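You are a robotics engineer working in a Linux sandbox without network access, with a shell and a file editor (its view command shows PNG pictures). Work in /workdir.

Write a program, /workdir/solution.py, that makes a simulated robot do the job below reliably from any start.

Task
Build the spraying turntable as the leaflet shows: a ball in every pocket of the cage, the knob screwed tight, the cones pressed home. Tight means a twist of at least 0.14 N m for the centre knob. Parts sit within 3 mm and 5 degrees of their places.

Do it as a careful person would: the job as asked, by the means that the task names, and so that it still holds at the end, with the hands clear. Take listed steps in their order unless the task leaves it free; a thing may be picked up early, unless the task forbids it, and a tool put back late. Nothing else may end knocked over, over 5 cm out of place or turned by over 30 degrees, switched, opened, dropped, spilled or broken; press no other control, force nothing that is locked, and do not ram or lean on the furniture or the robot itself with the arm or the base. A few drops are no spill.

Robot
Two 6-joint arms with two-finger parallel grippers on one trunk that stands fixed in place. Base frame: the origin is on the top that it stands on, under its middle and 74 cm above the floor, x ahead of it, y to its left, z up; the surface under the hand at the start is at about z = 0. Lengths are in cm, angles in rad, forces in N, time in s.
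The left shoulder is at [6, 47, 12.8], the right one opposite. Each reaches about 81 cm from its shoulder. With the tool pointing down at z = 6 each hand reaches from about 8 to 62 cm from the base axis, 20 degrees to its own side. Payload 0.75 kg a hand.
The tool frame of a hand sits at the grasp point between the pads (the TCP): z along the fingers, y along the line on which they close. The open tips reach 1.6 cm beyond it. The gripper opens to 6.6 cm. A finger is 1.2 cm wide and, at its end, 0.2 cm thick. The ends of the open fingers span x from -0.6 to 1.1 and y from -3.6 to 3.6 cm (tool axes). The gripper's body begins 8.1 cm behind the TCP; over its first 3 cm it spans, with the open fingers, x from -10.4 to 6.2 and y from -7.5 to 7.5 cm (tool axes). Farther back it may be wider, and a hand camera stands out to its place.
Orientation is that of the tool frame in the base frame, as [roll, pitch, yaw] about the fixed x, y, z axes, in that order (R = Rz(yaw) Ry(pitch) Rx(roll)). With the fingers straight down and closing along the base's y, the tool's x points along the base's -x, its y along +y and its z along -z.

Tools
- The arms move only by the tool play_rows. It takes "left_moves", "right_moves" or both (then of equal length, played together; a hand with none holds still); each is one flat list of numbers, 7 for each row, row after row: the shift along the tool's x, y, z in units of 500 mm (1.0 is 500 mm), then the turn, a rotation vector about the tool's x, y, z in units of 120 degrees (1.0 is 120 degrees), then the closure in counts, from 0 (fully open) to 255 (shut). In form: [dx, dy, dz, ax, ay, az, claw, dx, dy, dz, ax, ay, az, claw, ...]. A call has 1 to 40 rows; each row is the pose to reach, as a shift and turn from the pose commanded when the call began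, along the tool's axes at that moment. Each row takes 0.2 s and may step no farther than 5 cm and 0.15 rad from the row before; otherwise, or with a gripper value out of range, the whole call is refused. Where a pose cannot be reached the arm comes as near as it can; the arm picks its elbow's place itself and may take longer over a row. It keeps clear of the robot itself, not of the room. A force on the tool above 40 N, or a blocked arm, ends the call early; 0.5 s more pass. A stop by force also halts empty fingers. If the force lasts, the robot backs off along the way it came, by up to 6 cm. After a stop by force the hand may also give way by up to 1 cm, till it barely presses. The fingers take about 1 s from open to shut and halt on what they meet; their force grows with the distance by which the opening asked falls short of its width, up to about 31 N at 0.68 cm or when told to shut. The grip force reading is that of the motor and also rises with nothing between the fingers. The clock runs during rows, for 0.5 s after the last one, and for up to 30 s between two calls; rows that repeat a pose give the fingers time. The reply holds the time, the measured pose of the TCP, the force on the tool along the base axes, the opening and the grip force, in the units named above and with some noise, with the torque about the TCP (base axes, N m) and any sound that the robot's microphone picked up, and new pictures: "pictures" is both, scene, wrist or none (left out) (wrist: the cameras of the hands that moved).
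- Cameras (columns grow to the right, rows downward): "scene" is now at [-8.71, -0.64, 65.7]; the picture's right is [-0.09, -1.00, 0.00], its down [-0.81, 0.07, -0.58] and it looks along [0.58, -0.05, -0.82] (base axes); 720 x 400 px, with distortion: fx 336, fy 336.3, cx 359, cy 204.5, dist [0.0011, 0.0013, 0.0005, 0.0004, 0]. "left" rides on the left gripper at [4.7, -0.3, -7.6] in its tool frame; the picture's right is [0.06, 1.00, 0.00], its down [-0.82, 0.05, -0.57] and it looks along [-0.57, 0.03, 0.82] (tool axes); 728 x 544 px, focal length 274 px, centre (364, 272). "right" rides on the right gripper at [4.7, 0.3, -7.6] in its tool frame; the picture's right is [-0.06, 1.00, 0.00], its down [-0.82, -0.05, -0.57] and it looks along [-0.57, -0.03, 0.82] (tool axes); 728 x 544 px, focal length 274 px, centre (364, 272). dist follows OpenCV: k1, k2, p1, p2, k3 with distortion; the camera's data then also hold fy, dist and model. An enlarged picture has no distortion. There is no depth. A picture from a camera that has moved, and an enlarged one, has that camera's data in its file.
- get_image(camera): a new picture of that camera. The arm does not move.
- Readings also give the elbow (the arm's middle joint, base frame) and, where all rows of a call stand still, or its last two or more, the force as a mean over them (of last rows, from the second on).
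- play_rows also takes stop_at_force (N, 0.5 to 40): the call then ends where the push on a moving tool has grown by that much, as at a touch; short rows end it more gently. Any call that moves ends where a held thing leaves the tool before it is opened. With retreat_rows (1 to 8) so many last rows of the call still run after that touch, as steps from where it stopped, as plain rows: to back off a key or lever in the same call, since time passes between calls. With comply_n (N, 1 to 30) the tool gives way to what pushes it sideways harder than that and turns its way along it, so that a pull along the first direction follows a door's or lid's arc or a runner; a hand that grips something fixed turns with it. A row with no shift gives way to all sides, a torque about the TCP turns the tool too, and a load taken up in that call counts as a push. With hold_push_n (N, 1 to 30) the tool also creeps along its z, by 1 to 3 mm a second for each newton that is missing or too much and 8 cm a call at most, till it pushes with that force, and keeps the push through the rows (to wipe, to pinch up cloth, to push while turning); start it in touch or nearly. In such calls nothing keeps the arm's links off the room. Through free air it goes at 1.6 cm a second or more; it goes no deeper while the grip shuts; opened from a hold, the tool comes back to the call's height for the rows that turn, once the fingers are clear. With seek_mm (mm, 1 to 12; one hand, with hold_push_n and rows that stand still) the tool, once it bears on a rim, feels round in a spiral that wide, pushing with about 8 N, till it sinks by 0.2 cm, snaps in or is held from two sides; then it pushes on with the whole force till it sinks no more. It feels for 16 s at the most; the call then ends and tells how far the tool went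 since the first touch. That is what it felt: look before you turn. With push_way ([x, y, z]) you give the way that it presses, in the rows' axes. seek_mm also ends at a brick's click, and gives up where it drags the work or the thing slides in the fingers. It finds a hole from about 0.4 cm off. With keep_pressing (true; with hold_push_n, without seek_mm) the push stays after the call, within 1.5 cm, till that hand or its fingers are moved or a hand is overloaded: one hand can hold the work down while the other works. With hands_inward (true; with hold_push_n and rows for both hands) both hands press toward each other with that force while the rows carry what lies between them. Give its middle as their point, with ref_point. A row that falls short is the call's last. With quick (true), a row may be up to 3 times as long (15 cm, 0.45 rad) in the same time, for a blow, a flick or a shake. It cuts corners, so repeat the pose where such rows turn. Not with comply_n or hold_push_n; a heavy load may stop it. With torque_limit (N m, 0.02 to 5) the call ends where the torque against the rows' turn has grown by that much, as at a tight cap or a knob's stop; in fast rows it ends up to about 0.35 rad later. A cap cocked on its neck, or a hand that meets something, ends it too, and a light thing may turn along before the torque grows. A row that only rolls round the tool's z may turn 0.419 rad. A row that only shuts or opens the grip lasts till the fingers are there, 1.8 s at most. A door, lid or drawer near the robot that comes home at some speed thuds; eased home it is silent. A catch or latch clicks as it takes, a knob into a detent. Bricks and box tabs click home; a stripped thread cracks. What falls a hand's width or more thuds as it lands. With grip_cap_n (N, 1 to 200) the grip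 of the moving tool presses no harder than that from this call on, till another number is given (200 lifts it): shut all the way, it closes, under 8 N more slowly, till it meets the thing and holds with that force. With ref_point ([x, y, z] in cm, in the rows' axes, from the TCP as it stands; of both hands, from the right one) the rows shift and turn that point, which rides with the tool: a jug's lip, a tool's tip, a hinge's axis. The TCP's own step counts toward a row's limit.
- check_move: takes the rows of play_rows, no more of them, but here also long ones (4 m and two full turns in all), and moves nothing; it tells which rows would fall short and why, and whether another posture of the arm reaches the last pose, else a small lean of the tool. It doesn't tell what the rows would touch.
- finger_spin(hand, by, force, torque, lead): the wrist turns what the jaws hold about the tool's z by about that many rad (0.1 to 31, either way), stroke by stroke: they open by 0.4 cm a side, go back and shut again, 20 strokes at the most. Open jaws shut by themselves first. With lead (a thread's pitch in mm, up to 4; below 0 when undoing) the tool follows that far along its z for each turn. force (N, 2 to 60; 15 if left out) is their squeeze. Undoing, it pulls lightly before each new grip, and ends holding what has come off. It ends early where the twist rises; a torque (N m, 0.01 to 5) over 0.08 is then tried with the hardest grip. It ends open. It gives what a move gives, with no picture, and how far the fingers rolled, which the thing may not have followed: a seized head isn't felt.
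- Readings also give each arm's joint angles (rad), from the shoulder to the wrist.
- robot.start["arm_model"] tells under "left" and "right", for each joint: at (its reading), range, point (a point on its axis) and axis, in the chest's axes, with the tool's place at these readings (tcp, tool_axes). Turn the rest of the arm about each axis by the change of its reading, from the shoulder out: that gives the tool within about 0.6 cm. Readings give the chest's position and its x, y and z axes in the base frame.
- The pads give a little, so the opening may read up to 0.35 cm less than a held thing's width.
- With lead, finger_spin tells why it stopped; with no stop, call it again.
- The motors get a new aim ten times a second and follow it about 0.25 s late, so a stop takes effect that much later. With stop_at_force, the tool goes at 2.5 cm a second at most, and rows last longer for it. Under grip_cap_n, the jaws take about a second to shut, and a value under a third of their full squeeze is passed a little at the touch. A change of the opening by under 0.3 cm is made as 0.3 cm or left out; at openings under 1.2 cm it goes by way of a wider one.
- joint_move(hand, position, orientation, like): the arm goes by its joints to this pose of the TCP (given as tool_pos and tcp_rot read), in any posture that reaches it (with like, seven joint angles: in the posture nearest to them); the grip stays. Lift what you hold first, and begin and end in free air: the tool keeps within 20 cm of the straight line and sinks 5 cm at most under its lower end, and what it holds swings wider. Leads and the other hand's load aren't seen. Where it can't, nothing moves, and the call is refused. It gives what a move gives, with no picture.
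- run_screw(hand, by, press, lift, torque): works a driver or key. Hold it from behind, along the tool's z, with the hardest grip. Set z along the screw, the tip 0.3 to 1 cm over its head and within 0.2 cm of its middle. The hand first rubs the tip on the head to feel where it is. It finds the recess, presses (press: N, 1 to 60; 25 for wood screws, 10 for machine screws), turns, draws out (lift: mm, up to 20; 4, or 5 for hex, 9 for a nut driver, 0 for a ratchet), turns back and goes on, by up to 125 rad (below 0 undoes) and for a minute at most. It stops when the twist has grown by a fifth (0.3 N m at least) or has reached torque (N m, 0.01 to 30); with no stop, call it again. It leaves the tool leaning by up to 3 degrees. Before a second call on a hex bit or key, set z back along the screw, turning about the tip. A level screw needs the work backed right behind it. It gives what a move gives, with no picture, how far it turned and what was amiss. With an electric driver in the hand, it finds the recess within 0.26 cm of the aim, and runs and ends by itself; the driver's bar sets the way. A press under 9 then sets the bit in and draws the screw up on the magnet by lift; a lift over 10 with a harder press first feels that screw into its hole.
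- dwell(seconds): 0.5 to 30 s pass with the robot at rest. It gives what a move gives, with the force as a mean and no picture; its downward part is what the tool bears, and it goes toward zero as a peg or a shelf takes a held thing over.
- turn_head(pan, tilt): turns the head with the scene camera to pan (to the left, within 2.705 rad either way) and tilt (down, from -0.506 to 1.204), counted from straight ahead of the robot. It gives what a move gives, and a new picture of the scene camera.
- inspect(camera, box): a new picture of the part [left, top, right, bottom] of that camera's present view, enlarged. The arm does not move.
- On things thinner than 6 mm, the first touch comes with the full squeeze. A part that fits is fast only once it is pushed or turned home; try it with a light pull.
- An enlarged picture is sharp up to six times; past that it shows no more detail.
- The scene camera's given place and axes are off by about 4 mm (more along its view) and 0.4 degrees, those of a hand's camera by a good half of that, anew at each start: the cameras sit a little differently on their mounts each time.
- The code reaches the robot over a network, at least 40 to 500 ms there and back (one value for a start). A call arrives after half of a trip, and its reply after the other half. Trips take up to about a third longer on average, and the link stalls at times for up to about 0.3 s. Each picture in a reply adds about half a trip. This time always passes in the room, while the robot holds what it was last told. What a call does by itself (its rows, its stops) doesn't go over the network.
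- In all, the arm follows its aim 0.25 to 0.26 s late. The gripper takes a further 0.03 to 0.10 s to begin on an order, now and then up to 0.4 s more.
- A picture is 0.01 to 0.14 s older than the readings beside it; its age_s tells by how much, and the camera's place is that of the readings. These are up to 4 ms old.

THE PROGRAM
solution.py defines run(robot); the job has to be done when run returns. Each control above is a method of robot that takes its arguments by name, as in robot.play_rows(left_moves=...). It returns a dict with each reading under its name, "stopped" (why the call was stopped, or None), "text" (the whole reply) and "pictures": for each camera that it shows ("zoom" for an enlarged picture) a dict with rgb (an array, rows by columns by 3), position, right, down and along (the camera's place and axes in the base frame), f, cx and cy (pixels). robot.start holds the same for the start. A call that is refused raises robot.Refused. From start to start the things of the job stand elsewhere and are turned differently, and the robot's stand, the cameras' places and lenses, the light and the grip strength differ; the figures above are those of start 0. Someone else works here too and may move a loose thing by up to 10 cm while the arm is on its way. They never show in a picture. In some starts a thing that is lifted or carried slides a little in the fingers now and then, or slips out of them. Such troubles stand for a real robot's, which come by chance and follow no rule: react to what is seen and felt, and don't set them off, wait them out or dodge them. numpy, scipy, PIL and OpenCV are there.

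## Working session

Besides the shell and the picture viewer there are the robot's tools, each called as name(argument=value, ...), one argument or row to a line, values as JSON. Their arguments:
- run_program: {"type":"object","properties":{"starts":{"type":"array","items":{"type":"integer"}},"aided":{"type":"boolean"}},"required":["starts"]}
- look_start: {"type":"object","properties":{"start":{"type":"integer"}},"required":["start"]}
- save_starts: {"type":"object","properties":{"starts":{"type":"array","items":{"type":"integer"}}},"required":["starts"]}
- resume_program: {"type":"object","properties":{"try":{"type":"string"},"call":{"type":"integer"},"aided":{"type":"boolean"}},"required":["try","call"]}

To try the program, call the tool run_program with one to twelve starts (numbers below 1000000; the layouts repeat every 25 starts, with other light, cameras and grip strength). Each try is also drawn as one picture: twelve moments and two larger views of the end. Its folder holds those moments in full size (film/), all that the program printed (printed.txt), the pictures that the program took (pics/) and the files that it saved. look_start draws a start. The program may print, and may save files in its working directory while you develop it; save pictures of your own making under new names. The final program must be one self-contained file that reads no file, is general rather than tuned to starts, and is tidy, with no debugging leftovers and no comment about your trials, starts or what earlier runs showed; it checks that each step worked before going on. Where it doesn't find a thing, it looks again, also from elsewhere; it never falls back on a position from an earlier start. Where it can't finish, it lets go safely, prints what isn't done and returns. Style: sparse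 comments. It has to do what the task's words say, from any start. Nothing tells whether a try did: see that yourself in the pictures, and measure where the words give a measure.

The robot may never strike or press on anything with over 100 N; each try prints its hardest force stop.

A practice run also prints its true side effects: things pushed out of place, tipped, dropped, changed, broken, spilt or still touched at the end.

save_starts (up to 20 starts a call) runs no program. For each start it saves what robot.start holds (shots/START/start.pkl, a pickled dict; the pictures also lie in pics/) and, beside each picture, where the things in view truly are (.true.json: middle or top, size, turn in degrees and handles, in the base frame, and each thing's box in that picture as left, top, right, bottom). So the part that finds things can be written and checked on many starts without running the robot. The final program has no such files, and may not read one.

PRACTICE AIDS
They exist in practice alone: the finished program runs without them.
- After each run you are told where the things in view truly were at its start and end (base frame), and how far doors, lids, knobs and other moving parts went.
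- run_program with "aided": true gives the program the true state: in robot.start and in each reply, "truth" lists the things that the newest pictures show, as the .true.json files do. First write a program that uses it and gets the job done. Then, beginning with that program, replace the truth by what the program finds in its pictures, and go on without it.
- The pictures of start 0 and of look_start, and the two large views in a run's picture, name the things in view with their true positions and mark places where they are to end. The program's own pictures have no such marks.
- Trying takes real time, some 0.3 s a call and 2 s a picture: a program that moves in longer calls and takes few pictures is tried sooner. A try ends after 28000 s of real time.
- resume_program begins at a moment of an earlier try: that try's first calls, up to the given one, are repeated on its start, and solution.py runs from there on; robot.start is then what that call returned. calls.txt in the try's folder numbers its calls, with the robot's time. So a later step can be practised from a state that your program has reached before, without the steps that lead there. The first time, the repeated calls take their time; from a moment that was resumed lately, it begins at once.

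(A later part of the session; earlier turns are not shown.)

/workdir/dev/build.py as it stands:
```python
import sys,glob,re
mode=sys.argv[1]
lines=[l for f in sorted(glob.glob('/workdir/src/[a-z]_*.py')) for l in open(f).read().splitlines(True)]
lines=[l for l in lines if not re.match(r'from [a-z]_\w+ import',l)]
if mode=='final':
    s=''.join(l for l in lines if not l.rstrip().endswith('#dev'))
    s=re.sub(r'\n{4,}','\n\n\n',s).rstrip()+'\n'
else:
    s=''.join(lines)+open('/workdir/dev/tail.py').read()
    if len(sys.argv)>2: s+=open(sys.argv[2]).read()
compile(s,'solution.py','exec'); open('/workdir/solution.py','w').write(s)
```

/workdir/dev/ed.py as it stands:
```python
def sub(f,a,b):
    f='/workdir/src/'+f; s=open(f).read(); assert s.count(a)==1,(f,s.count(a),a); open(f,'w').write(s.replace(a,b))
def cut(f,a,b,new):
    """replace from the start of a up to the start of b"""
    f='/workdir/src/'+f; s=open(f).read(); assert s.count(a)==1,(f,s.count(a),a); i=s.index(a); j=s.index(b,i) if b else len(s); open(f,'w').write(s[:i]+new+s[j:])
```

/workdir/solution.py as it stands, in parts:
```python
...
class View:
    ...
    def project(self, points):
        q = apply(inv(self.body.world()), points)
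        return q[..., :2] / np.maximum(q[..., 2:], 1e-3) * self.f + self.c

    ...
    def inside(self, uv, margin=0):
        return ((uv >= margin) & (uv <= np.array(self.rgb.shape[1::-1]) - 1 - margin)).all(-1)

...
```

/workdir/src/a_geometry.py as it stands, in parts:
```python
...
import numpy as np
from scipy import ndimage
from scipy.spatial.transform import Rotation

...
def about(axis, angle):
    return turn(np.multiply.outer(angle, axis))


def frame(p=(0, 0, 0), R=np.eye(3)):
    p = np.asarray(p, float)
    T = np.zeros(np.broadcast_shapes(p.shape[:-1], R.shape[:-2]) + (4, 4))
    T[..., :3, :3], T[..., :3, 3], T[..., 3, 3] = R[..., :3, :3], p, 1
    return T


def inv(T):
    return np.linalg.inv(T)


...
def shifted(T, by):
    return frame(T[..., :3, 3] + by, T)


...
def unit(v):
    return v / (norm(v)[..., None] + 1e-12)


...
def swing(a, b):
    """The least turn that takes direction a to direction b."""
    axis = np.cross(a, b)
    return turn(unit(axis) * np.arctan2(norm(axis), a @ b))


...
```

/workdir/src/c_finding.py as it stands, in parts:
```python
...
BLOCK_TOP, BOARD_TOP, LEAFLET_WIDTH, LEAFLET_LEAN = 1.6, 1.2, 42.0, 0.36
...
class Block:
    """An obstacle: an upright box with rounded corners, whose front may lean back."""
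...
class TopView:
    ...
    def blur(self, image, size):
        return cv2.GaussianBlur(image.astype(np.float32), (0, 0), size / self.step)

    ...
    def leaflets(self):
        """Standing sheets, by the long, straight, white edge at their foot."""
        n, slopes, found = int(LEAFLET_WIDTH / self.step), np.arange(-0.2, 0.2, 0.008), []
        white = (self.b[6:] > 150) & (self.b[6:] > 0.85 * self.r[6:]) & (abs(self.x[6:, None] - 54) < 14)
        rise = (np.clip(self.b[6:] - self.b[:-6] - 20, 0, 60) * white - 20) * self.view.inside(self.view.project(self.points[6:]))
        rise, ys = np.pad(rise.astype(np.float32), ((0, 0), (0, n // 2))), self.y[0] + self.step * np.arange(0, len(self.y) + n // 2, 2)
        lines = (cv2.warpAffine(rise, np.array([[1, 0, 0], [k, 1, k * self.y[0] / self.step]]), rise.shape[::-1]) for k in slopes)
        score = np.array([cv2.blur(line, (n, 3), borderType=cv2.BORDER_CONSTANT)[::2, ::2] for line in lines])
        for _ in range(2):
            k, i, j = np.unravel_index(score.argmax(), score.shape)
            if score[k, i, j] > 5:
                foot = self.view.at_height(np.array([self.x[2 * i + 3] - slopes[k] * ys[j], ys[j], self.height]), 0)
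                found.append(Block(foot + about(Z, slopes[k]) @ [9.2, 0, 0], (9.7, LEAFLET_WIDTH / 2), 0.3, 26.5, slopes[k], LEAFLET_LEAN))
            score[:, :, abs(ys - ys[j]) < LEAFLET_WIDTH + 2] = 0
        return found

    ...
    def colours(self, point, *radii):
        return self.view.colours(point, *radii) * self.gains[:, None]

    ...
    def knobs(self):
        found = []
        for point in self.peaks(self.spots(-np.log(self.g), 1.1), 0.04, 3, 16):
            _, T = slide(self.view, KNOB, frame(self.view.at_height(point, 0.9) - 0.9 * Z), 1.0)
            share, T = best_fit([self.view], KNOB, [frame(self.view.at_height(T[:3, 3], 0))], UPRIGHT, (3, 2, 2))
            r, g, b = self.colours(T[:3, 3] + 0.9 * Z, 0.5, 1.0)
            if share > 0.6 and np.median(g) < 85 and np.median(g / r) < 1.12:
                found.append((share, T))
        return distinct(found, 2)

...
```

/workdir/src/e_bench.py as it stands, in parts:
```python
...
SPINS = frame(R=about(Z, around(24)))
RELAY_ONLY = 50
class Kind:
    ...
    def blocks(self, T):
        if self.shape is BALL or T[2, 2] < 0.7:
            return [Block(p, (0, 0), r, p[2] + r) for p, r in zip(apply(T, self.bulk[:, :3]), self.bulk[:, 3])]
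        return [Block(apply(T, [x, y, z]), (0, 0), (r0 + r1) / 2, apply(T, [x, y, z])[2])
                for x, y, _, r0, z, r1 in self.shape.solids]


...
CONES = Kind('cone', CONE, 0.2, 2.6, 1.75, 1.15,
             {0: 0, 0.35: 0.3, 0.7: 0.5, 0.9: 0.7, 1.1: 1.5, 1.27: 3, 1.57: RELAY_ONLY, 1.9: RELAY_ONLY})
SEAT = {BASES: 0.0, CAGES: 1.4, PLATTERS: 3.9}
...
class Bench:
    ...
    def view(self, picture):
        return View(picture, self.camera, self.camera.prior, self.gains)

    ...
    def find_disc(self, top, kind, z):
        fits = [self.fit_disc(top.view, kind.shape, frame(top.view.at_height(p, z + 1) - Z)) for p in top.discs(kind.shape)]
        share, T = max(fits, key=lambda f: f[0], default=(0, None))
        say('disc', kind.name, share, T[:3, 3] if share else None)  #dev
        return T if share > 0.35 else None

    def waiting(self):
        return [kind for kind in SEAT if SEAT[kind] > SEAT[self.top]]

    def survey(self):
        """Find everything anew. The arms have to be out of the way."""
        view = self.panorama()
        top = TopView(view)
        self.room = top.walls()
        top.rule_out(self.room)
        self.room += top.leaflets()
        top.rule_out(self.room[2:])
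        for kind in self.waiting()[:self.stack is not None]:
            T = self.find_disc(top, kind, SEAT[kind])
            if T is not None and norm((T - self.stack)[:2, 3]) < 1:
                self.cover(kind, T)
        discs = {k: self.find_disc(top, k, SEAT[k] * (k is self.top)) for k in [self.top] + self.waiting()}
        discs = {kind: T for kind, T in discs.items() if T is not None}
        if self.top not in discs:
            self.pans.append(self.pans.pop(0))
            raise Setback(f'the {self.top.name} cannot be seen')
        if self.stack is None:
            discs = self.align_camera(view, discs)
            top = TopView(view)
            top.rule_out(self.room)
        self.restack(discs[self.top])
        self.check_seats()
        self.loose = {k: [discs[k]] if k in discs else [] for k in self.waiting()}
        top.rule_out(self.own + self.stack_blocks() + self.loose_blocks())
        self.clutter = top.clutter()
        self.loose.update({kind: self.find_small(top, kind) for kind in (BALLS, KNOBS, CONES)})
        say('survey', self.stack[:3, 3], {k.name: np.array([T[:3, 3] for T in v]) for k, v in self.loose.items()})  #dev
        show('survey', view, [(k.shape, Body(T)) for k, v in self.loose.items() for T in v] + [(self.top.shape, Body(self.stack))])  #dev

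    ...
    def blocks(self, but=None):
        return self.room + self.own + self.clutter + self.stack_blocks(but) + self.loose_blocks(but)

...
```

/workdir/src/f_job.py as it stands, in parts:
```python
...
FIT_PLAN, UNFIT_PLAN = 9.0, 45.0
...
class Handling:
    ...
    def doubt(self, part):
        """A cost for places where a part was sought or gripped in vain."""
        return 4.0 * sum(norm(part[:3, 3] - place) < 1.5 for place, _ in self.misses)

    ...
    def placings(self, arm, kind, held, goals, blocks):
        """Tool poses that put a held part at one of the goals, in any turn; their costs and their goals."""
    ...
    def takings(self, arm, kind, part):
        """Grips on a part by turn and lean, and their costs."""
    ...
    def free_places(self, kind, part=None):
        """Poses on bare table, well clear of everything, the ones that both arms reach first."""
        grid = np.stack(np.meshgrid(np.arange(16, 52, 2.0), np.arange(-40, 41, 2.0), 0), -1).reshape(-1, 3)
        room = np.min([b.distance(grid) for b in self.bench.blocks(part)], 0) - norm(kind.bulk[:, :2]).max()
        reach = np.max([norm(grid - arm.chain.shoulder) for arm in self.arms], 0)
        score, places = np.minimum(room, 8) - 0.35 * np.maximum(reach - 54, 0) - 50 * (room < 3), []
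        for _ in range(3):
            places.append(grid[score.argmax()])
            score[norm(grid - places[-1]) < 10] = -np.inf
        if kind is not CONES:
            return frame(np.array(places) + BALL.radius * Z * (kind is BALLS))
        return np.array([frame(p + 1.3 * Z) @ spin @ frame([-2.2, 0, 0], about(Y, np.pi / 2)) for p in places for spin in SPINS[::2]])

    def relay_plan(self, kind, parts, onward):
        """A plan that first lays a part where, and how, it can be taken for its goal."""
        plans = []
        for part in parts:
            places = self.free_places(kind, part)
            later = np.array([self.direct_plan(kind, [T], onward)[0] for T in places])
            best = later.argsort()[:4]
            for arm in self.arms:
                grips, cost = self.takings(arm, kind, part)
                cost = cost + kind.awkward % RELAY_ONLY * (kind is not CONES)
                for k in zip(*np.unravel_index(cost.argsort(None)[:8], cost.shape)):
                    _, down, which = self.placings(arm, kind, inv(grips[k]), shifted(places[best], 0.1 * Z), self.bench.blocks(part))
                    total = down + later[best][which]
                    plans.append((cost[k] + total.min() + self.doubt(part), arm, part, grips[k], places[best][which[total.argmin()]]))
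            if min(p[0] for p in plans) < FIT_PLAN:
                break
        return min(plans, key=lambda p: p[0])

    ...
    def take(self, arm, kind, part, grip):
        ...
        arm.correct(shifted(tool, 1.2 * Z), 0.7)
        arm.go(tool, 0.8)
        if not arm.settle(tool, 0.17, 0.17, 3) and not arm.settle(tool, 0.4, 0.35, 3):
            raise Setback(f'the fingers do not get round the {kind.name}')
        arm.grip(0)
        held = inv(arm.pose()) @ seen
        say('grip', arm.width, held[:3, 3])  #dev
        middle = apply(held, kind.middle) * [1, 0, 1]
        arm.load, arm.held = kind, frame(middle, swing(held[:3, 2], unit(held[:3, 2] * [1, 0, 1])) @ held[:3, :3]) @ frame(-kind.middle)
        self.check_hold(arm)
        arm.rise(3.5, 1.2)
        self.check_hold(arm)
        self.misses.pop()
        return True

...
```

```bash
cd /workdir && cat > /tmp/e4.py <<'EOF'
import sys; sys.path.insert(0,'/workdir/dev')
from ed import *
sub('a_geometry.py',"from scipy import ndimage\n","")
sub('c_finding.py',"            r, g, b = self.colours(T[:3, 3] + 0.9 * Z, 0.5, 1.0)","            r, g, _ = self.colours(T[:3, 3] + 0.9 * Z, 0.5, 1.0)")
cut('c_finding.py',"        rise = (np.clip(self.b[6:]","        for _ in range(2):\n            k, i, j","""        seen = self.view.inside(self.view.project(self.points[6:]))
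        rise = (np.clip(self.b[6:] - self.b[:-6] - 20, 0, 60) * white - 20) * seen
        rise = np.pad(rise.astype(np.float32), ((0, 0), (0, n // 2)))
        ys = self.y[0] + self.step * np.arange(0, rise.shape[1], 2)
        shears = (np.array([[1, 0, 0], [k, 1, k * self.y[0] / self.step]]) for k in slopes)
        lines = (cv2.warpAffine(rise, shear, rise.shape[::-1]) for shear in shears)
        score = np.array([cv2.blur(line, (n, 3), borderType=cv2.BORDER_CONSTANT)[::2, ::2] for line in lines])
""")
sub('c_finding.py',"""                found.append(Block(foot + about(Z, slopes[k]) @ [9.2, 0, 0], (9.7, LEAFLET_WIDTH / 2), 0.3, 26.5, slopes[k], LEAFLET_LEAN))
""","""                middle = foot + about(Z, slopes[k]) @ [9.2, 0, 0]
                found.append(Block(middle, (9.7, LEAFLET_WIDTH / 2), 0.3, 26.5, slopes[k], LEAFLET_LEAN))
""")
sub('e_bench.py',"""        for kind in self.waiting()[:self.stack is not None]:
            T = self.find_disc(top, kind, SEAT[kind])
""","""        if self.stack is not None and self.waiting():  # the next disc may be on the post already
            kind = self.waiting()[0]
            T = self.find_disc(top, kind, SEAT[kind])
""")
sub('f_job.py',"""        return np.array([frame(p + 1.3 * Z) @ spin @ frame([-2.2, 0, 0], about(Y, np.pi / 2)) for p in places for spin in SPINS[::2]])
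""","""        lying = SPINS[::2] @ frame([-2.2, 0, 1.3], about(Y, np.pi / 2))
        return np.concatenate([shifted(lying, p) for p in places])
""")
cut('f_job.py',"            best = later.argsort()[:4]","            if min(p[0] for p in plans) < FIT_PLAN:","""            best, blocks = later.argsort()[:4], self.bench.blocks(part)
            places, later = places[best], later[best]
            for arm in self.arms:
                grips, cost = self.takings(arm, kind, part)
                cost = cost + kind.awkward % RELAY_ONLY * (kind is not CONES)
                for k in zip(*np.unravel_index(cost.argsort(None)[:8], cost.shape)):
                    _, down, which = self.placings(arm, kind, inv(grips[k]), shifted(places, 0.1 * Z), blocks)
                    total = cost[k] + down + later[which] + self.doubt(part)
                    plans.append((total.min(), arm, part, grips[k], places[which[total.argmin()]]))
""")
sub('f_job.py',"""        arm.load, arm.held = kind, frame(middle, swing(held[:3, 2], unit(held[:3, 2] * [1, 0, 1])) @ held[:3, :3]) @ frame(-kind.middle)
""","""        squared = swing(held[:3, 2], unit(held[:3, 2] * [1, 0, 1])) @ held[:3, :3]
        arm.load, arm.held = kind, frame(middle, squared) @ frame(-kind.middle)
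""")
EOF
python3 /tmp/e4.py && python3 dev/build.py final && awk 'length>128{print NR": "length}' solution.py; cp solution.py /tmp/final_a.py; python3 -c "
import sys; sys.path.insert(0,'/tmp'); import final_a as S, numpy as np
a=np.array([S.frame(p + 1.3 * S.Z) @ spin @ S.frame([-2.2, 0, 0], S.about(S.Y, np.pi / 2)) for p in [np.array([1.,2,0])] for spin in S.SPINS[::2]])
b=S.shifted(S.SPINS[::2] @ S.frame([-2.2, 0, 1.3], S.about(S.Y, np.pi / 2)),np.array([1.,2,0])); print(abs(a-b).max())"
```

```text
855: 130
2.220446049250313e-16
```

run_program(
  starts=[100,101,102,104,106,109,110,113,118,119,120,121],
)

```text
start 100: the program ran to its end; ended at 839 s after 571 calls; force stops 0; side effects: none; picture: runs/036_start100/film.png
truly, at the start (base frame, cm): ball cage middle [22.1, 23.1, 1.2], turned 130.0 degrees; turntable platter middle [25.8, -29.8, 1.4], turned 83.0 degrees; steel ball middle [40.2, 4.9, 1.3], turned 44.0 degrees; steel ball middle [41.1, 21.3, 2.5], turned 71.0 degrees; steel ball middle [44.5, -4.5, 1.3], turned -66.0 degrees; steel ball middle [45.7, 5.4, 1.3], turned 63.0 degrees; steel ball middle [50.6, 25.4, 1.3], turned -48.0 degrees; steel ball middle [39.0, 33.7, 1.3], turned -18.0 degrees; steel ball middle [45.3, -10.1, 1.3], turned 172.0 degrees; steel ball middle [39.2, 15.8, 2.5], turned 8.0 degrees; centre knob middle [40.9, -15.4, 0.9], turned -12.0 degrees; paint cone middle [54.1, -30.3, 1.3], turned -144.0 degrees; paint cone middle [29.6, -45.7, 1.3], turned 162.0 degrees; paint cone middle [40.5, -9.7, 1.3], turned -180.0 degrees; paint cone middle [54.5, -39.4, 1.1], turned 110.0 degrees; turntable base middle [27.0, -6.0, 3.8], turned -90.0 degrees
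truly, at the end (base frame, cm): ball cage middle [27.0, -6.0, 2.6], turned -167.0 degrees; turntable platter middle [27.0, -6.0, 5.3], turned 148.0 degrees; steel ball middle [30.3, -0.5, 2.7], turned 39.0 degrees; steel ball middle [21.5, -2.5, 2.7], turned 73.0 degrees; steel ball middle [32.5, -9.4, 2.7], turned -87.0 degrees; steel ball middle [23.6, -11.3, 2.7], turned 66.0 degrees; steel ball middle [33.2, -4.5, 2.7], turned -50.0 degrees; steel ball middle [20.7, -7.4, 2.7], turned -20.0 degrees; steel ball middle [25.4, 0.2, 2.7], turned 3.0 degrees; centre knob middle [27.0, -6.0, 7.6], turned -156.0 degrees; paint cone middle [33.6, -4.5, 7.6], turned -168.0 degrees; paint cone middle [28.5, -12.6, 7.6], turned -13.0 degrees; paint cone middle [20.4, -7.5, 7.6], turned -109.0 degrees; paint cone middle [25.5, 0.6, 7.6], turned -168.0 degrees; copper knob middle [39.0, 48.3, 2.2], turned 90.0 degrees; copper knob middle [39.0, 52.8, 2.2], turned 90.0 degrees
The turntable is built.

start 101: the program ran to its end; ended at 815 s after 512 calls; force stops 0; side effects: none; picture: runs/036_start101/film.png
truly, at the start (base frame, cm): ball cage middle [15.9, 12.2, 1.2], turned 82.0 degrees; turntable platter middle [27.9, -47.5, 1.4], turned 64.0 degrees; steel ball middle [49.2, 3.9, 2.5], turned -21.0 degrees; steel ball middle [50.8, 14.1, 2.5], turned -16.0 degrees; steel ball middle [48.7, -12.2, 1.3], turned 82.0 degrees; steel ball middle [59.5, 21.7, 1.3], turned 3.0 degrees; steel ball middle [35.1, 9.2, 1.3], turned -1.0 degrees; steel ball middle [33.5, 21.6, 1.3], turned -166.0 degrees; steel ball middle [31.9, 3.6, 1.3], turned -33.0 degrees; steel ball middle [31.8, 16.9, 1.3], turned 115.0 degrees; centre knob middle [62.4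, -37.3, 0.9], turned -119.0 degrees; paint cone middle [44.5, 0.4, 1.3], turned 1.0 degrees; paint cone middle [50.6, -3.2, 1.3], turned 99.0 degrees; paint cone middle [45.4, -21.9, 1.3], turned 71.0 degrees; paint cone middle [49.2, -52.6, 1.1], turned 55.0 degrees; turntable base middle [32.0, -11.0, 3.8], turned -90.0 degrees
truly, at the end (base frame, cm): turntable platter middle [32.0, -11.0, 5.3], turned 75.0 degrees; centre knob middle [32.0, -11.0, 7.6], turned 126.0 degrees; paint cone middle [26.1, -14.4, 7.6], turned 150.0 degrees; paint cone middle [28.5, -5.1, 7.6], turned -151.0 degrees; paint cone middle [37.9, -7.6, 7.6], turned -60.0 degrees; paint cone middle [35.3, -16.9, 7.6], turned -30.0 degrees; copper knob middle [44.0, 47.8, 2.2], turned 90.0 degrees; copper knob middle [44.0, 52.3, 2.2], turned 90.0 degrees; black mini drawer middle [30.1, 46.6, 2.2], turned -95.0 degrees; copper knob middle [44.0, 43.3, 2.2], turned 90.0 degrees; copper knob middle [44.0, 56.8, 2.2], turned 90.0 degrees; white mini drawer middle [30.2, 58.2, 2.2], turned -88.0 degrees; knob block middle [44.0, 50.0, 0.8], turned -90.0 degrees; chest frame middle [33.6, 74.0, 5.8], turned -90.0 degrees; cone block middle [48.0, -36.0, 0.8], turned -90.0 degrees; drawer chest leaflet middle [63.8, 74.0, 13.3], turned -90.0 degrees
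The turntable is built.

start 102: the program ran to its end; ended at 769 s after 504 calls; force stops 0; side effects: none; picture: runs/036_start102/film.png
truly, at the start (base frame, cm): ball cage middle [26.1, 16.8, 1.2], turned -95.0 degrees; turntable platter middle [28.0, -47.2, 1.4], turned 123.0 degrees; steel ball middle [51.1, 30.9, 1.3], turned -31.0 degrees; steel ball middle [45.1, -1.1, 1.3], turned 66.0 degrees; steel ball middle [39.8, 2.5, 1.3], turned -106.0 degrees; steel ball middle [38.5, 25.8, 1.3], turned 171.0 degrees; steel ball middle [51.1, -0.8, 1.3], turned 3.0 degrees; steel ball middle [46.9, 6.9, 2.5], turned -49.0 degrees; steel ball middle [55.3, 21.2, 1.3], turned 131.0 degrees; steel ball middle [47.5, -14.7, 1.3], turned -74.0 degrees; centre knob middle [29.2, -27.4, 0.9], turned -76.0 degrees; paint cone middle [47.1, -24.1, 3.3], turned -88.0 degrees; paint cone middle [15.9, -20.5, 1.3], turned 161.0 degrees; paint cone middle [62.0, -45.1, 1.3], turned -30.0 degrees; paint cone middle [49.1, -7.0, 1.3], turned 162.0 degrees; turntable base middle [32.0, -11.0, 3.8], turned -90.0 degrees
truly, at the end (base frame, cm): turntable platter middle [32.0, -11.0, 5.3], turned 135.0 degrees; steel ball middle [33.7, -17.0, 2.7], turned 110.0 degrees; centre knob middle [32.0, -11.0, 7.6], turned 128.0 degrees; paint cone middle [38.8, -11.0, 7.6], turned -88.0 degrees; paint cone middle [32.0, -17.8, 7.6], turned -45.0 degrees; paint cone middle [32.0, -4.2, 7.6], turned 141.0 degrees; paint cone middle [25.2, -11.0, 7.6], turned -147.0 degrees; copper knob middle [44.0, 52.3, 2.2], turned 90.0 degrees; copper knob middle [44.0, 47.8, 2.2], turned 90.0 degrees; black mini drawer middle [30.1, 46.6, 2.2], turned -95.0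 degrees; copper knob middle [44.0, 56.8, 2.2], turned 90.0 degrees; copper knob middle [44.0, 43.3, 2.2], turned 90.0 degrees; white mini drawer middle [30.2, 58.2, 2.2], turned -88.0 degrees; knob block middle [44.0, 50.0, 0.8], turned -90.0 degrees; chest frame middle [33.6, 74.0, 5.8], turned -90.0 degrees; cone block middle [47.3, -31.7, 0.8], turned -88.0 degrees
The turntable is built.

start 104: the program ran to its end; ended at 972 s after 620 calls; force stops 1, the hardest at 40 N; side effects: none; picture: runs/036_start104/film.png
truly, at the start (base frame, cm): ball cage middle [18.0, 12.3, 1.2], turned -175.0 degrees; turntable platter middle [27.1, -49.4, 1.4], turned -11.0 degrees; steel ball middle [48.4, 20.4, 1.3], turned -73.0 degrees; steel ball middle [33.0, 8.8, 1.3], turned 2.0 degrees; steel ball middle [44.2, 26.6, 1.3], turned -4.0 degrees; steel ball middle [22.7, 0.4, 1.3], turned -91.0 degrees; steel ball middle [44.9, -12.6, 1.3], turned 173.0 degrees; steel ball middle [39.3, 5.4, 2.2], turned 28.0 degrees; steel ball middle [30.3, 24.7, 1.3], turned 90.0 degrees; steel ball middle [50.1, 12.9, 1.3], turned 87.0 degrees; centre knob middle [40.4, -6.8, 0.9], turned 66.0 degrees; paint cone middle [44.0, -26.9, 1.3], turned -177.0 degrees; paint cone middle [41.3, -19.3, 1.3], turned 87.0 degrees; paint cone middle [51.6, -41.4, 1.3], turned -24.0 degrees; paint cone middle [19.9, -29.8, 1.1], turned 32.0 degrees; turntable base middle [27.0, -16.0, 3.8], turned -90.0 degrees
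truly, at the end (base frame, cm): ball cage middle [34.0, -6.7, 2.6], turned -132.0 degrees; turntable platter middle [34.0, -6.6, 5.3], turned -23.0 degrees; centre knob middle [34.0, -6.7, 7.6], turned 18.0 degrees; paint cone middle [36.5, -12.9, 7.6], turned -58.0 degrees; paint cone middle [27.7, -9.2, 7.6], turned 160.0 degrees; paint cone middle [40.2, -4.1, 7.6], turned -161.0 degrees; paint cone middle [31.4, -0.3, 7.6], turned 156.0 degrees; copper knob middle [39.0, 47.3, 2.2], turned 90.0 degrees; copper knob middle [39.0, 51.8, 2.2], turned 90.0 degrees; copper knob middle [39.0, 42.8, 2.2], turned 90.0 degrees; copper knob middle [39.0, 38.3, 2.2], turned 90.0 degrees; knob block middle [39.0, 45.0, 0.8], turned -90.0 degrees; chest frame middle [28.6, 69.0, 5.8], turned -90.0 degrees; white mini drawer middle [25.2, 53.2, 2.2], turned -88.0 degrees; black mini drawer middle [25.1, 41.6, 2.2], turned -95.0 degrees; cone block middle [43.0, -41.0, 0.8], turned -90.0 degrees
Setback: the left arm stopped in row 10 (left hand): the arm was blocked (hand on something outside); the commanded pose is now the measured one
Setback: the right arm stopped in row 3 (right hand): the force on the tool passed its limit at 40 N (the readings are from after the stop); the commanded pose is now the measured one
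Setback: the turntable is not where it was
The turntable is built.

start 106: the program ran to its end; ended at 810 s after 514 calls; force stops 0; side effects: none; picture: runs/036_start106/film.png
truly, at the start (base frame, cm): ball cage middle [12.0, 24.4, 1.2], turned -140.0 degrees; turntable platter middle [32.3, -23.2, 1.4], turned 3.0 degrees; steel ball middle [56.4, 24.9, 1.3], turned 83.0 degrees; steel ball middle [39.8, 38.0, 1.3], turned 37.0 degrees; steel ball middle [46.4, 11.0, 1.3], turned 75.0 degrees; steel ball middle [44.7, 27.0, 2.5], turned 7.0 degrees; steel ball middle [48.5, 38.2, 1.3], turned -129.0 degrees; steel ball middle [30.4, 17.4, 1.3], turned -24.0 degrees; steel ball middle [36.6, 12.0, 1.3], turned -27.0 degrees; steel ball middle [46.4, -1.0, 1.3], turned -138.0 degrees; centre knob middle [48.6, -11.0, 0.9], turned -122.0 degrees; paint cone middle [49.8, 4.2, 1.3], turned 130.0 degrees; paint cone middle [53.4, -30.8, 1.1], turned 87.0 degrees; turntable base middle [32.0, -1.0, 3.8], turned -90.0 degrees; copper knob middle [44.0, 53.3, 2.2], turned 90.0 degrees; black mini drawer middle [30.1, 56.6, 2.2], turned -95.0 degrees
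truly, at the end (base frame, cm): ball cage middle [32.0, -0.9, 2.6], turned -45.0 degrees; turntable platter middle [32.0, -1.0, 5.3], turned 65.0 degrees; centre knob middle [32.0, -1.0, 7.6], turned 44.0 degrees; paint cone middle [25.6, -3.3, 7.6], turned 107.0 degrees; paint cone middle [29.7, 5.4, 7.6], turned -147.0 degrees; paint cone middle [34.3, -7.4, 7.6], turned -27.0 degrees; paint cone middle [38.4, 1.2, 7.6], turned -86.0 degrees; copper knob middle [44.0, 53.3, 2.2], turned 90.0 degrees; copper knob middle [44.0, 57.8, 2.2], turned 90.0 degrees; black mini drawer middle [30.1, 56.6, 2.2], turned -95.0 degrees; copper knob middle [44.0, 62.3, 2.2], turned 90.0 degrees; knob block middle [44.0, 60.0, 0.8], turned -90.0 degrees; copper knob middle [44.0, 66.8, 2.2], turned 90.0 degrees; white mini drawer middle [30.2, 68.2, 2.2], turned -88.0 degrees; cone block middle [48.0, -26.0, 0.8], turned -90.0 degrees; ball board middle [45.8, 24.4, 0.6], turned -95.0 degrees
The turntable is built.

start 109: the program ran to its end; ended at 748 s after 482 calls; force stops 0; side effects: none; picture: runs/036_start109/film.png
truly, at the start (base frame, cm): ball cage middle [26.2, 29.6, 1.2], turned -81.0 degrees; turntable platter middle [20.3, -28.3, 1.4], turned -177.0 degrees; steel ball middle [38.6, 17.6, 1.3], turned 179.0 degrees; steel ball middle [50.6, 25.1, 2.5], turned -53.0 degrees; steel ball middle [60.5, 27.7, 1.3], turned 155.0 degrees; steel ball middle [47.5, 8.6, 1.3], turned -115.0 degrees; steel ball middle [46.1, 2.1, 1.3], turned -126.0 degrees; steel ball middle [16.3, 10.2, 1.3], turned -165.0 degrees; steel ball middle [44.4, 36.5, 1.3], turned 144.0 degrees; steel ball middle [55.2, 33.0, 1.3], turned -117.0 degrees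; centre knob middle [40.4, -14.4, 0.9], turned 107.0 degrees; paint cone middle [39.5, -29.9, 1.3], turned -118.0 degrees; paint cone middle [47.2, -9.2, 1.3], turned -36.0 degrees; paint cone middle [61.9, -37.2, 1.3], turned 110.0 degrees; paint cone middle [63.0, -29.1, 1.1], turned -140.0 degrees; turntable base middle [32.0, -1.0, 3.8], turned -90.0 degrees
truly, at the end (base frame, cm): ball cage middle [32.0, -1.0, 2.6], turned -29.0 degrees; turntable platter middle [32.0, -1.0, 5.3], turned 122.0 degrees; steel ball middle [25.8, -2.8, 2.7], turned -180.0 degrees; steel ball middle [30.2, 5.2, 2.7], turned -66.0 degrees; steel ball middle [38.1, 0.8, 2.7], turned -113.0 degrees; steel ball middle [33.8, -7.2, 2.7], turned -123.0 degrees; steel ball middle [28.9, -6.6, 2.7], turned 143.0 degrees; steel ball middle [35.1, 4.7, 2.7], turned -130.0 degrees; centre knob middle [32.0, -1.0, 7.6], turned -108.0 degrees; paint cone middle [25.3, 0.5, 7.6], turned 136.0 degrees; paint cone middle [30.4, -7.6, 7.6], turned -179.0 degrees; paint cone middle [38.6, -2.6, 7.6], turned -41.0 degrees; paint cone middle [33.5, 5.6, 7.6], turned 166.0 degrees; copper knob middle [44.0, 53.3, 2.2], turned 90.0 degrees; black mini drawer middle [30.2, 56.6, 2.2], turned -95.0 degrees; copper knob middle [44.0, 57.8, 2.2], turned 90.0 degrees
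The turntable is built.

start 110: the program ran to its end; ended at 872 s after 556 calls; force stops 0; side effects: none; picture: runs/036_start110/film.png
truly, at the start (base frame, cm): ball cage middle [25.5, 25.8, 1.2], turned -6.0 degrees; turntable platter middle [19.7, -23.8, 1.4], turned -99.0 degrees; steel ball middle [58.9, 23.8, 1.3], turned -47.0 degrees; steel ball middle [54.3, 28.9, 1.3], turned -45.0 degrees; steel ball middle [49.4, 40.9, 1.3], turned 157.0 degrees; steel ball middle [64.1, 25.0, 1.3], turned 50.0 degrees; steel ball middle [41.3, 36.6, 1.3], turned -137.0 degrees; steel ball middle [46.7, 26.2, 2.5], turned 148.0 degrees; steel ball middle [43.8, 18.3, 2.5], turned 13.0 degrees; steel ball middle [48.3, 9.5, 1.3], turned -10.0 degrees; centre knob middle [46.8, 3.0, 0.9], turned -74.0 degrees; paint cone middle [36.1, -24.6, 1.3], turned -17.0 degrees; paint cone middle [46.6, -20.2, 3.3], turned -102.0 degrees; paint cone middle [55.6, -27.6, 1.3], turned -160.0 degrees; turntable base middle [32.0, -1.0, 3.8], turned -90.0 degrees; ball board middle [46.4, 23.5, 0.6], turned -86.0 degrees
truly, at the end (base frame, cm): ball cage middle [32.0, -1.0, 2.6], turned -90.0 degrees; turntable platter middle [32.0, -1.0, 5.3], turned -165.0 degrees; centre knob middle [32.0, -1.0, 7.6], turned 167.0 degrees; paint cone middle [35.4, 4.9, 7.6], turned 165.0 degrees; paint cone middle [37.8, -4.4, 7.6], turned -102.0 degrees; paint cone middle [26.1, 2.5, 7.6], turned -171.0 degrees; paint cone middle [28.6, -6.8, 7.6], turned 149.0 degrees; copper knob middle [44.0, 53.3, 2.2], turned 90.0 degrees; black mini drawer middle [30.2, 56.6, 2.2], turned -95.0 degrees; copper knob middle [44.0, 57.8, 2.2], turned 90.0 degrees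; copper knob middle [44.0, 62.3, 2.2], turned 90.0 degrees; knob block middle [44.0, 60.0, 0.8], turned -90.0 degrees; copper knob middle [44.0, 66.8, 2.2], turned 90.0 degrees; white mini drawer middle [30.2, 68.2, 2.2], turned -88.0 degrees; cone block middle [46.0, -22.8, 0.8], turned -102.0 degrees; ball board middle [46.4, 23.5, 0.6], turned -86.0 degrees
The turntable is built.

start 113: the program ran to its end; ended at 986 s after 501 calls; force stops 0; side effects: none; picture: runs/036_start113/film.png
truly, at the start (base frame, cm): ball cage middle [22.1, 25.0, 1.2], turned 177.0 degrees; turntable platter middle [23.9, -30.7, 1.4], turned -170.0 degrees; steel ball middle [45.0, 15.3, 2.5], turned -166.0 degrees; steel ball middle [44.6, 42.0, 1.3], turned -43.0 degrees; steel ball middle [37.6, 27.8, 1.3], turned -102.0 degrees; steel ball middle [46.0, 36.8, 1.3], turned 138.0 degrees; steel ball middle [61.3, 25.9, 1.3], turned 32.0 degrees; steel ball middle [36.5, 35.4, 1.3], turned 47.0 degrees; steel ball middle [53.9, 38.2, 1.3], turned 116.0 degrees; steel ball middle [44.9, -10.8, 1.3], turned -173.0 degrees; centre knob middle [48.9, -1.8, 0.9], turned -71.0 degrees; paint cone middle [41.0, -21.4, 1.3], turned 107.0 degrees; paint cone middle [61.3, -29.6, 1.3], turned 80.0 degrees; paint cone middle [40.0, -34.0, 1.3], turned 160.0 degrees; paint cone middle [56.1, -37.1, 1.1], turned 151.0 degrees; ball board middle [47.5, 23.0, 0.6], turned -90.0 degrees
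truly, at the end (base frame, cm): ball cage middle [32.0, -1.0, 2.6], turned -122.0 degrees; turntable platter middle [32.0, -1.0, 5.3], turned -78.0 degrees; steel ball middle [35.4, 4.4, 2.7], turned -169.0 degrees; steel ball middle [26.6, 2.4, 2.7], turned -47.0 degrees; steel ball middle [25.7, -2.4, 2.7], turned -100.0 degrees; steel ball middle [33.5, -7.2, 2.7], turned 16.0 degrees; steel ball middle [28.6, -6.5, 2.7], turned 73.0 degrees; steel ball middle [38.2, 0.5, 2.7], turned 114.0 degrees; steel ball middle [37.5, -4.4, 2.7], turned -161.0 degrees; centre knob middle [32.0, -1.0, 7.6], turned -27.0 degrees; paint cone middle [37.7, -4.7, 7.6], turned -35.0 degrees; paint cone middle [35.7, 4.7, 7.6], turned 129.0 degrees; paint cone middle [28.3, -6.7, 7.6], turned -16.0 degrees; paint cone middle [26.3, 2.7, 7.6], turned -128.0 degrees; copper knob middle [44.0, 53.3, 2.2], turned 90.0 degrees; copper knob middle [44.0, 57.8, 2.2], turned 90.0 degrees
The turntable is built.

start 118: the program ran to its end; ended at 868 s after 525 calls; force stops 0; side effects: none; picture: runs/036_start118/film.png
truly, at the start (base frame, cm): ball cage middle [24.0, 9.5, 1.2], turned -92.0 degrees; turntable platter middle [28.4, -48.9, 1.4], turned -35.0 degrees; steel ball middle [32.8, 23.8, 1.3], turned -166.0 degrees; steel ball middle [55.7, 26.8, 1.3], turned 129.0 degrees; steel ball middle [63.1, 21.9, 1.3], turned 98.0 degrees; steel ball middle [48.0, 5.4, 2.5], turned 7.0 degrees; steel ball middle [59.9, 15.1, 1.3], turned -53.0 degrees; steel ball middle [37.7, 21.6, 1.3], turned 85.0 degrees; steel ball middle [51.8, 20.8, 2.5], turned 138.0 degrees; steel ball middle [37.3, 3.3, 1.3], turned 121.0 degrees; centre knob middle [51.2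, -50.4, 0.9], turned 117.0 degrees; paint cone middle [48.9, -2.1, 1.3], turned -148.0 degrees; paint cone middle [62.2, -47.6, 1.3], turned 125.0 degrees; paint cone middle [42.0, -30.2, 1.3], turned -172.0 degrees; paint cone middle [46.0, -55.5, 1.1], turned 0.0 degrees; chest frame middle [33.6, 74.0, 5.8], turned -90.0 degrees
truly, at the end (base frame, cm): turntable platter middle [32.0, -11.0, 5.3], turned -33.0 degrees; steel ball middle [33.7, -17.2, 2.7], turned 68.0 degrees; centre knob middle [32.0, -11.0, 7.6], turned -34.0 degrees; paint cone middle [25.3, -12.4, 7.6], turned 130.0 degrees; paint cone middle [33.4, -17.6, 7.6], turned 9.0 degrees; paint cone middle [38.6, -9.5, 7.6], turned -51.0 degrees; paint cone middle [30.5, -4.3, 7.6], turned 152.0 degrees; copper knob middle [44.0, 52.3, 2.2], turned 90.0 degrees; copper knob middle [44.0, 47.8, 2.2], turned 90.0 degrees; copper knob middle [44.0, 56.8, 2.2], turned 90.0 degrees; copper knob middle [44.0, 43.3, 2.2], turned 90.0 degrees; black mini drawer middle [30.1, 46.6, 2.2], turned -95.0 degrees; white mini drawer middle [30.2, 58.2, 2.2], turned -88.0 degrees; knob block middle [44.0, 50.0, 0.8], turned -90.0 degrees; chest frame middle [33.6, 74.0, 5.8], turned -90.0 degrees; cone block middle [48.0, -36.0, 0.8], turned -90.0 degrees
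The turntable is built.

start 119: the program ran to its end; ended at 1196 s after 589 calls; force stops 0; side effects: none; picture: runs/036_start119/film.png
truly, at the start (base frame, cm): ball cage middle [22.7, 22.2, 1.2], turned -167.0 degrees; turntable platter middle [20.1, -28.1, 1.4], turned 169.0 degrees; steel ball middle [62.1, 28.3, 1.3], turned 36.0 degrees; steel ball middle [41.4, 23.6, 2.5], turned -39.0 degrees; steel ball middle [52.9, 37.5, 1.3], turned -30.0 degrees; steel ball middle [38.2, 43.6, 1.3], turned -126.0 degrees; steel ball middle [47.4, 37.3, 1.3], turned -67.0 degrees; steel ball middle [46.2, 20.9, 2.2], turned 99.0 degrees; steel ball middle [40.3, -17.1, 1.3], turned 45.0 degrees; steel ball middle [48.1, -7.8, 1.3], turned 33.0 degrees; centre knob middle [47.3, 5.8, 0.9], turned 144.0 degrees; paint cone middle [64.6, -35.2, 1.3], turned -133.0 degrees; paint cone middle [39.7, -29.9, 1.3], turned -91.0 degrees; paint cone middle [43.5, -41.2, 1.3], turned 137.0 degrees; paint cone middle [54.6, -31.1, 1.1], turned -179.0 degrees; turntable base middle [32.0, -1.0, 3.8], turned -90.0 degrees
truly, at the end (base frame, cm): ball cage middle [32.0, -1.0, 2.6], turned 120.0 degrees; turntable platter middle [32.0, -1.0, 5.3], turned 104.0 degrees; centre knob middle [36.4, -0.1, 5.7], turned 86.0 degrees; paint cone middle [64.6, -35.2, 1.3], turned -133.0 degrees; paint cone middle [39.7, -29.9, 1.3], turned -91.0 degrees; paint cone middle [42.5, -42.1, 1.3], turned -138.0 degrees; paint cone middle [54.6, -31.1, 1.1], turned -179.0 degrees; copper knob middle [44.0, 53.3, 2.2], turned 90.0 degrees; copper knob middle [44.0, 57.8, 2.2], turned 90.0 degrees; black mini drawer middle [30.1, 56.6, 2.2], turned -95.0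 degrees; copper knob middle [44.0, 62.3, 2.2], turned 90.0 degrees; knob block middle [44.0, 60.0, 0.8], turned -90.0 degrees; copper knob middle [44.0, 66.8, 2.2], turned 90.0 degrees; white mini drawer middle [30.2, 68.2, 2.2], turned -88.0 degrees; cone block middle [48.0, -26.0, 0.8], turned -90.0 degrees; ball board middle [43.6, 22.8, 0.6], turned -81.0 degrees
Setback: the knob is not between the fingers
Setback: no loose knob is to be found
Setback: no loose knob is to be found
Setback: no loose knob is to be found
Setback: no loose knob is to be found
Setback: the knob is not in the fingers
Setback: no loose knob is to be found
Setback: no hand can get at the knob
Not done: the knob screwed tight, the cones pressed home

start 120: the program ran to its end; ended at 738 s after 488 calls; force stops 0; side effects: none; picture: runs/036_start120/film.png
truly, at the start (base frame, cm): ball cage middle [20.3, 29.0, 1.2], turned -135.0 degrees; turntable platter middle [18.6, -26.3, 1.4], turned -66.0 degrees; steel ball middle [52.6, 40.1, 1.3], turned 133.0 degrees; steel ball middle [35.3, 19.7, 1.3], turned -61.0 degrees; steel ball middle [55.2, 24.1, 1.3], turned -18.0 degrees; steel ball middle [46.7, 20.2, 2.5], turned -178.0 degrees; steel ball middle [48.8, 15.2, 2.5], turned -146.0 degrees; steel ball middle [60.4, 35.3, 1.3], turned 77.0 degrees; steel ball middle [49.8, -5.1, 1.3], turned 0.0 degrees; steel ball middle [41.0, 37.5, 1.3], turned -33.0 degrees; centre knob middle [45.7, -12.2, 0.9], turned 132.0 degrees; paint cone middle [38.8, -27.4, 1.3], turned 173.0 degrees; paint cone middle [40.8, -20.1, 1.3], turned -102.0 degrees; paint cone middle [59.1, -29.2, 1.1], turned -58.0 degrees; turntable base middle [32.0, -1.0, 3.8],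 turned -90.0 degrees; copper knob middle [44.0, 53.3, 2.2], turned 90.0 degrees
truly, at the end (base frame, cm): ball cage middle [32.0, -1.0, 2.6], turned -74.0 degrees; turntable platter middle [32.0, -1.0, 5.3], turned -134.0 degrees; steel ball middle [26.5, 2.2, 2.7], turned -64.0 degrees; steel ball middle [33.8, -7.1, 2.7], turned -137.0 degrees; steel ball middle [28.9, -6.7, 2.7], turned 106.0 degrees; steel ball middle [38.2, 0.8, 2.7], turned 68.0 degrees; steel ball middle [37.7, -4.1, 2.7], turned 12.0 degrees; steel ball middle [25.9, -2.7, 2.7], turned -35.0 degrees; centre knob middle [32.0, -1.0, 7.6], turned -62.0 degrees; paint cone middle [32.1, -7.8, 7.6], turned 5.0 degrees; paint cone middle [25.2, -1.1, 7.6], turned 136.0 degrees; paint cone middle [38.8, -0.9, 7.6], turned -45.0 degrees; paint cone middle [31.9, 5.8, 7.6], turned 151.0 degrees; copper knob middle [44.0, 53.3, 2.2], turned 90.0 degrees; black mini drawer middle [30.2, 56.6, 2.2], turned -95.0 degrees; copper knob middle [44.0, 57.8, 2.2], turned 90.0 degrees
The turntable is built.

start 121: the program ran to its end; ended at 735 s after 518 calls; force stops 0; side effects: none; picture: runs/036_start121/film.png
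truly, at the start (base frame, cm): ball cage middle [18.7, 7.7, 1.2], turned -154.0 degrees; turntable platter middle [33.5, -52.7, 1.4], turned 177.0 degrees; steel ball middle [49.1, -12.2, 1.3], turned 96.0 degrees; steel ball middle [31.4, -8.0, 1.3], turned -101.0 degrees; steel ball middle [40.7, -4.7, 1.3], turned 101.0 degrees; steel ball middle [57.0, 7.2, 1.3], turned 45.0 degrees; steel ball middle [40.0, 20.0, 1.3], turned 99.0 degrees; steel ball middle [37.7, 14.4, 1.3], turned -173.0 degrees; steel ball middle [44.7, -16.3, 1.3], turned -179.0 degrees; steel ball middle [46.2, 8.3, 2.5], turned -25.0 degrees; centre knob middle [15.3, -33.9, 0.9], turned 172.0 degrees; paint cone middle [47.8, -21.5, 1.3], turned -30.0 degrees; paint cone middle [47.7, -28.5, 1.3], turned -164.0 degrees; paint cone middle [38.5, -68.4, 1.3], turned 52.0 degrees; paint cone middle [58.1, -57.1, 1.1], turned 102.0 degrees; turntable base middle [32.0, -21.0, 3.8], turned -90.0 degrees
truly, at the end (base frame, cm): turntable platter middle [32.0, -21.0, 5.3], turned 178.0 degrees; steel ball middle [30.2, -27.2, 2.7], turned 15.0 degrees; centre knob middle [32.0, -21.0, 7.6], turned -59.0 degrees; paint cone middle [37.0, -16.4, 7.6], turned 133.0 degrees; paint cone middle [26.9, -25.6, 7.6], turned 146.0 degrees; paint cone middle [27.3, -15.9, 7.6], turned -88.0 degrees; paint cone middle [36.5, -26.0, 7.6], turned -1.0 degrees; chest frame middle [33.7, 64.0, 5.8], turned -90.0 degrees; copper knob middle [44.0, 46.8, 2.2], turned 90.0 degrees; white mini drawer middle [30.2, 48.2, 2.2], turned -88.0 degrees; copper knob middle [44.0, 42.3, 2.2], turned 90.0 degrees; copper knob middle [44.0, 37.8, 2.2], turned 90.0 degrees; black mini drawer middle [30.2, 36.6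, 2.2], turned -95.0 degrees; knob block middle [44.0, 40.0, 0.8], turned -90.0 degrees; copper knob middle [44.0, 33.3, 2.2], turned 90.0 degrees; cone block middle [48.0, -46.0, 0.8], turned -90.0 degrees
Setback: the right arm out of reach
Setback: the cone is not where it was
The turntable is built.
```

```bash
cd /workdir; cmp solution.py /tmp/final_a.py && echo same; ls runs/036_start104; head -c 600 runs/036_start104/calls.txt; echo; grep -n -i -E "stop|block" runs/036_start104/calls.txt | head; wc -l runs/036_start1{04,19}/calls.txt; ls runs/036_start104/film runs/036_start119/film | tr '\n' ' '
```

```text
same
calls.txt
film
film.png
pics
printed.txt
solution.py
1 1.9 s joint_move
2 3.4 s joint_move
3 4.7 s turn_head
4 5.0 s inspect
5 5.2 s inspect
6 5.4 s inspect
7 5.5 s inspect
8 5.7 s inspect
9 5.9 s inspect
10 9.6 s inspect
11 15.8 s play_rows
12 15.8 s get_image
13 16.1 s get_image
14 20.1 s play_rows
15 20.3 s get_image
16 24.5 s play_rows
17 24.6 s get_image
18 28.2 s play_rows
19 28.3 s get_image
20 34.2 s play_rows
21 34.3 s get_image
22 37.3 s play_rows
23 37.4 s get_image
24 39.9 s play_rows
25 40.0 s get_image
26 44.4 s play_rows
27 47.7 s play_rows
28 47.8 s get_image
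29 48.1 s get_image
30 54.6 s play_rows
31 54.7 s get_image
32 60.5 s p
  620 runs/036_start104/calls.txt
  589 runs/036_start119/calls.txt
 1209 total
runs/036_start104/film: 00_0s.png 01_48s.png 02_96s.png 03_139s.png 04_193s.png 05_266s.png 06_377s.png 07_513s.png 08_623s.png 09_707s.png 10_875s.png 11_972s.png  runs/036_start119/film: 00_0s.png 01_49s.png 02_93s.png 03_154s.png 04_245s.png 05_360s.png 06_496s.png 07_651s.png 08_769s.png 09_938s.png 10_1043s.png 11_1196s.png 
```

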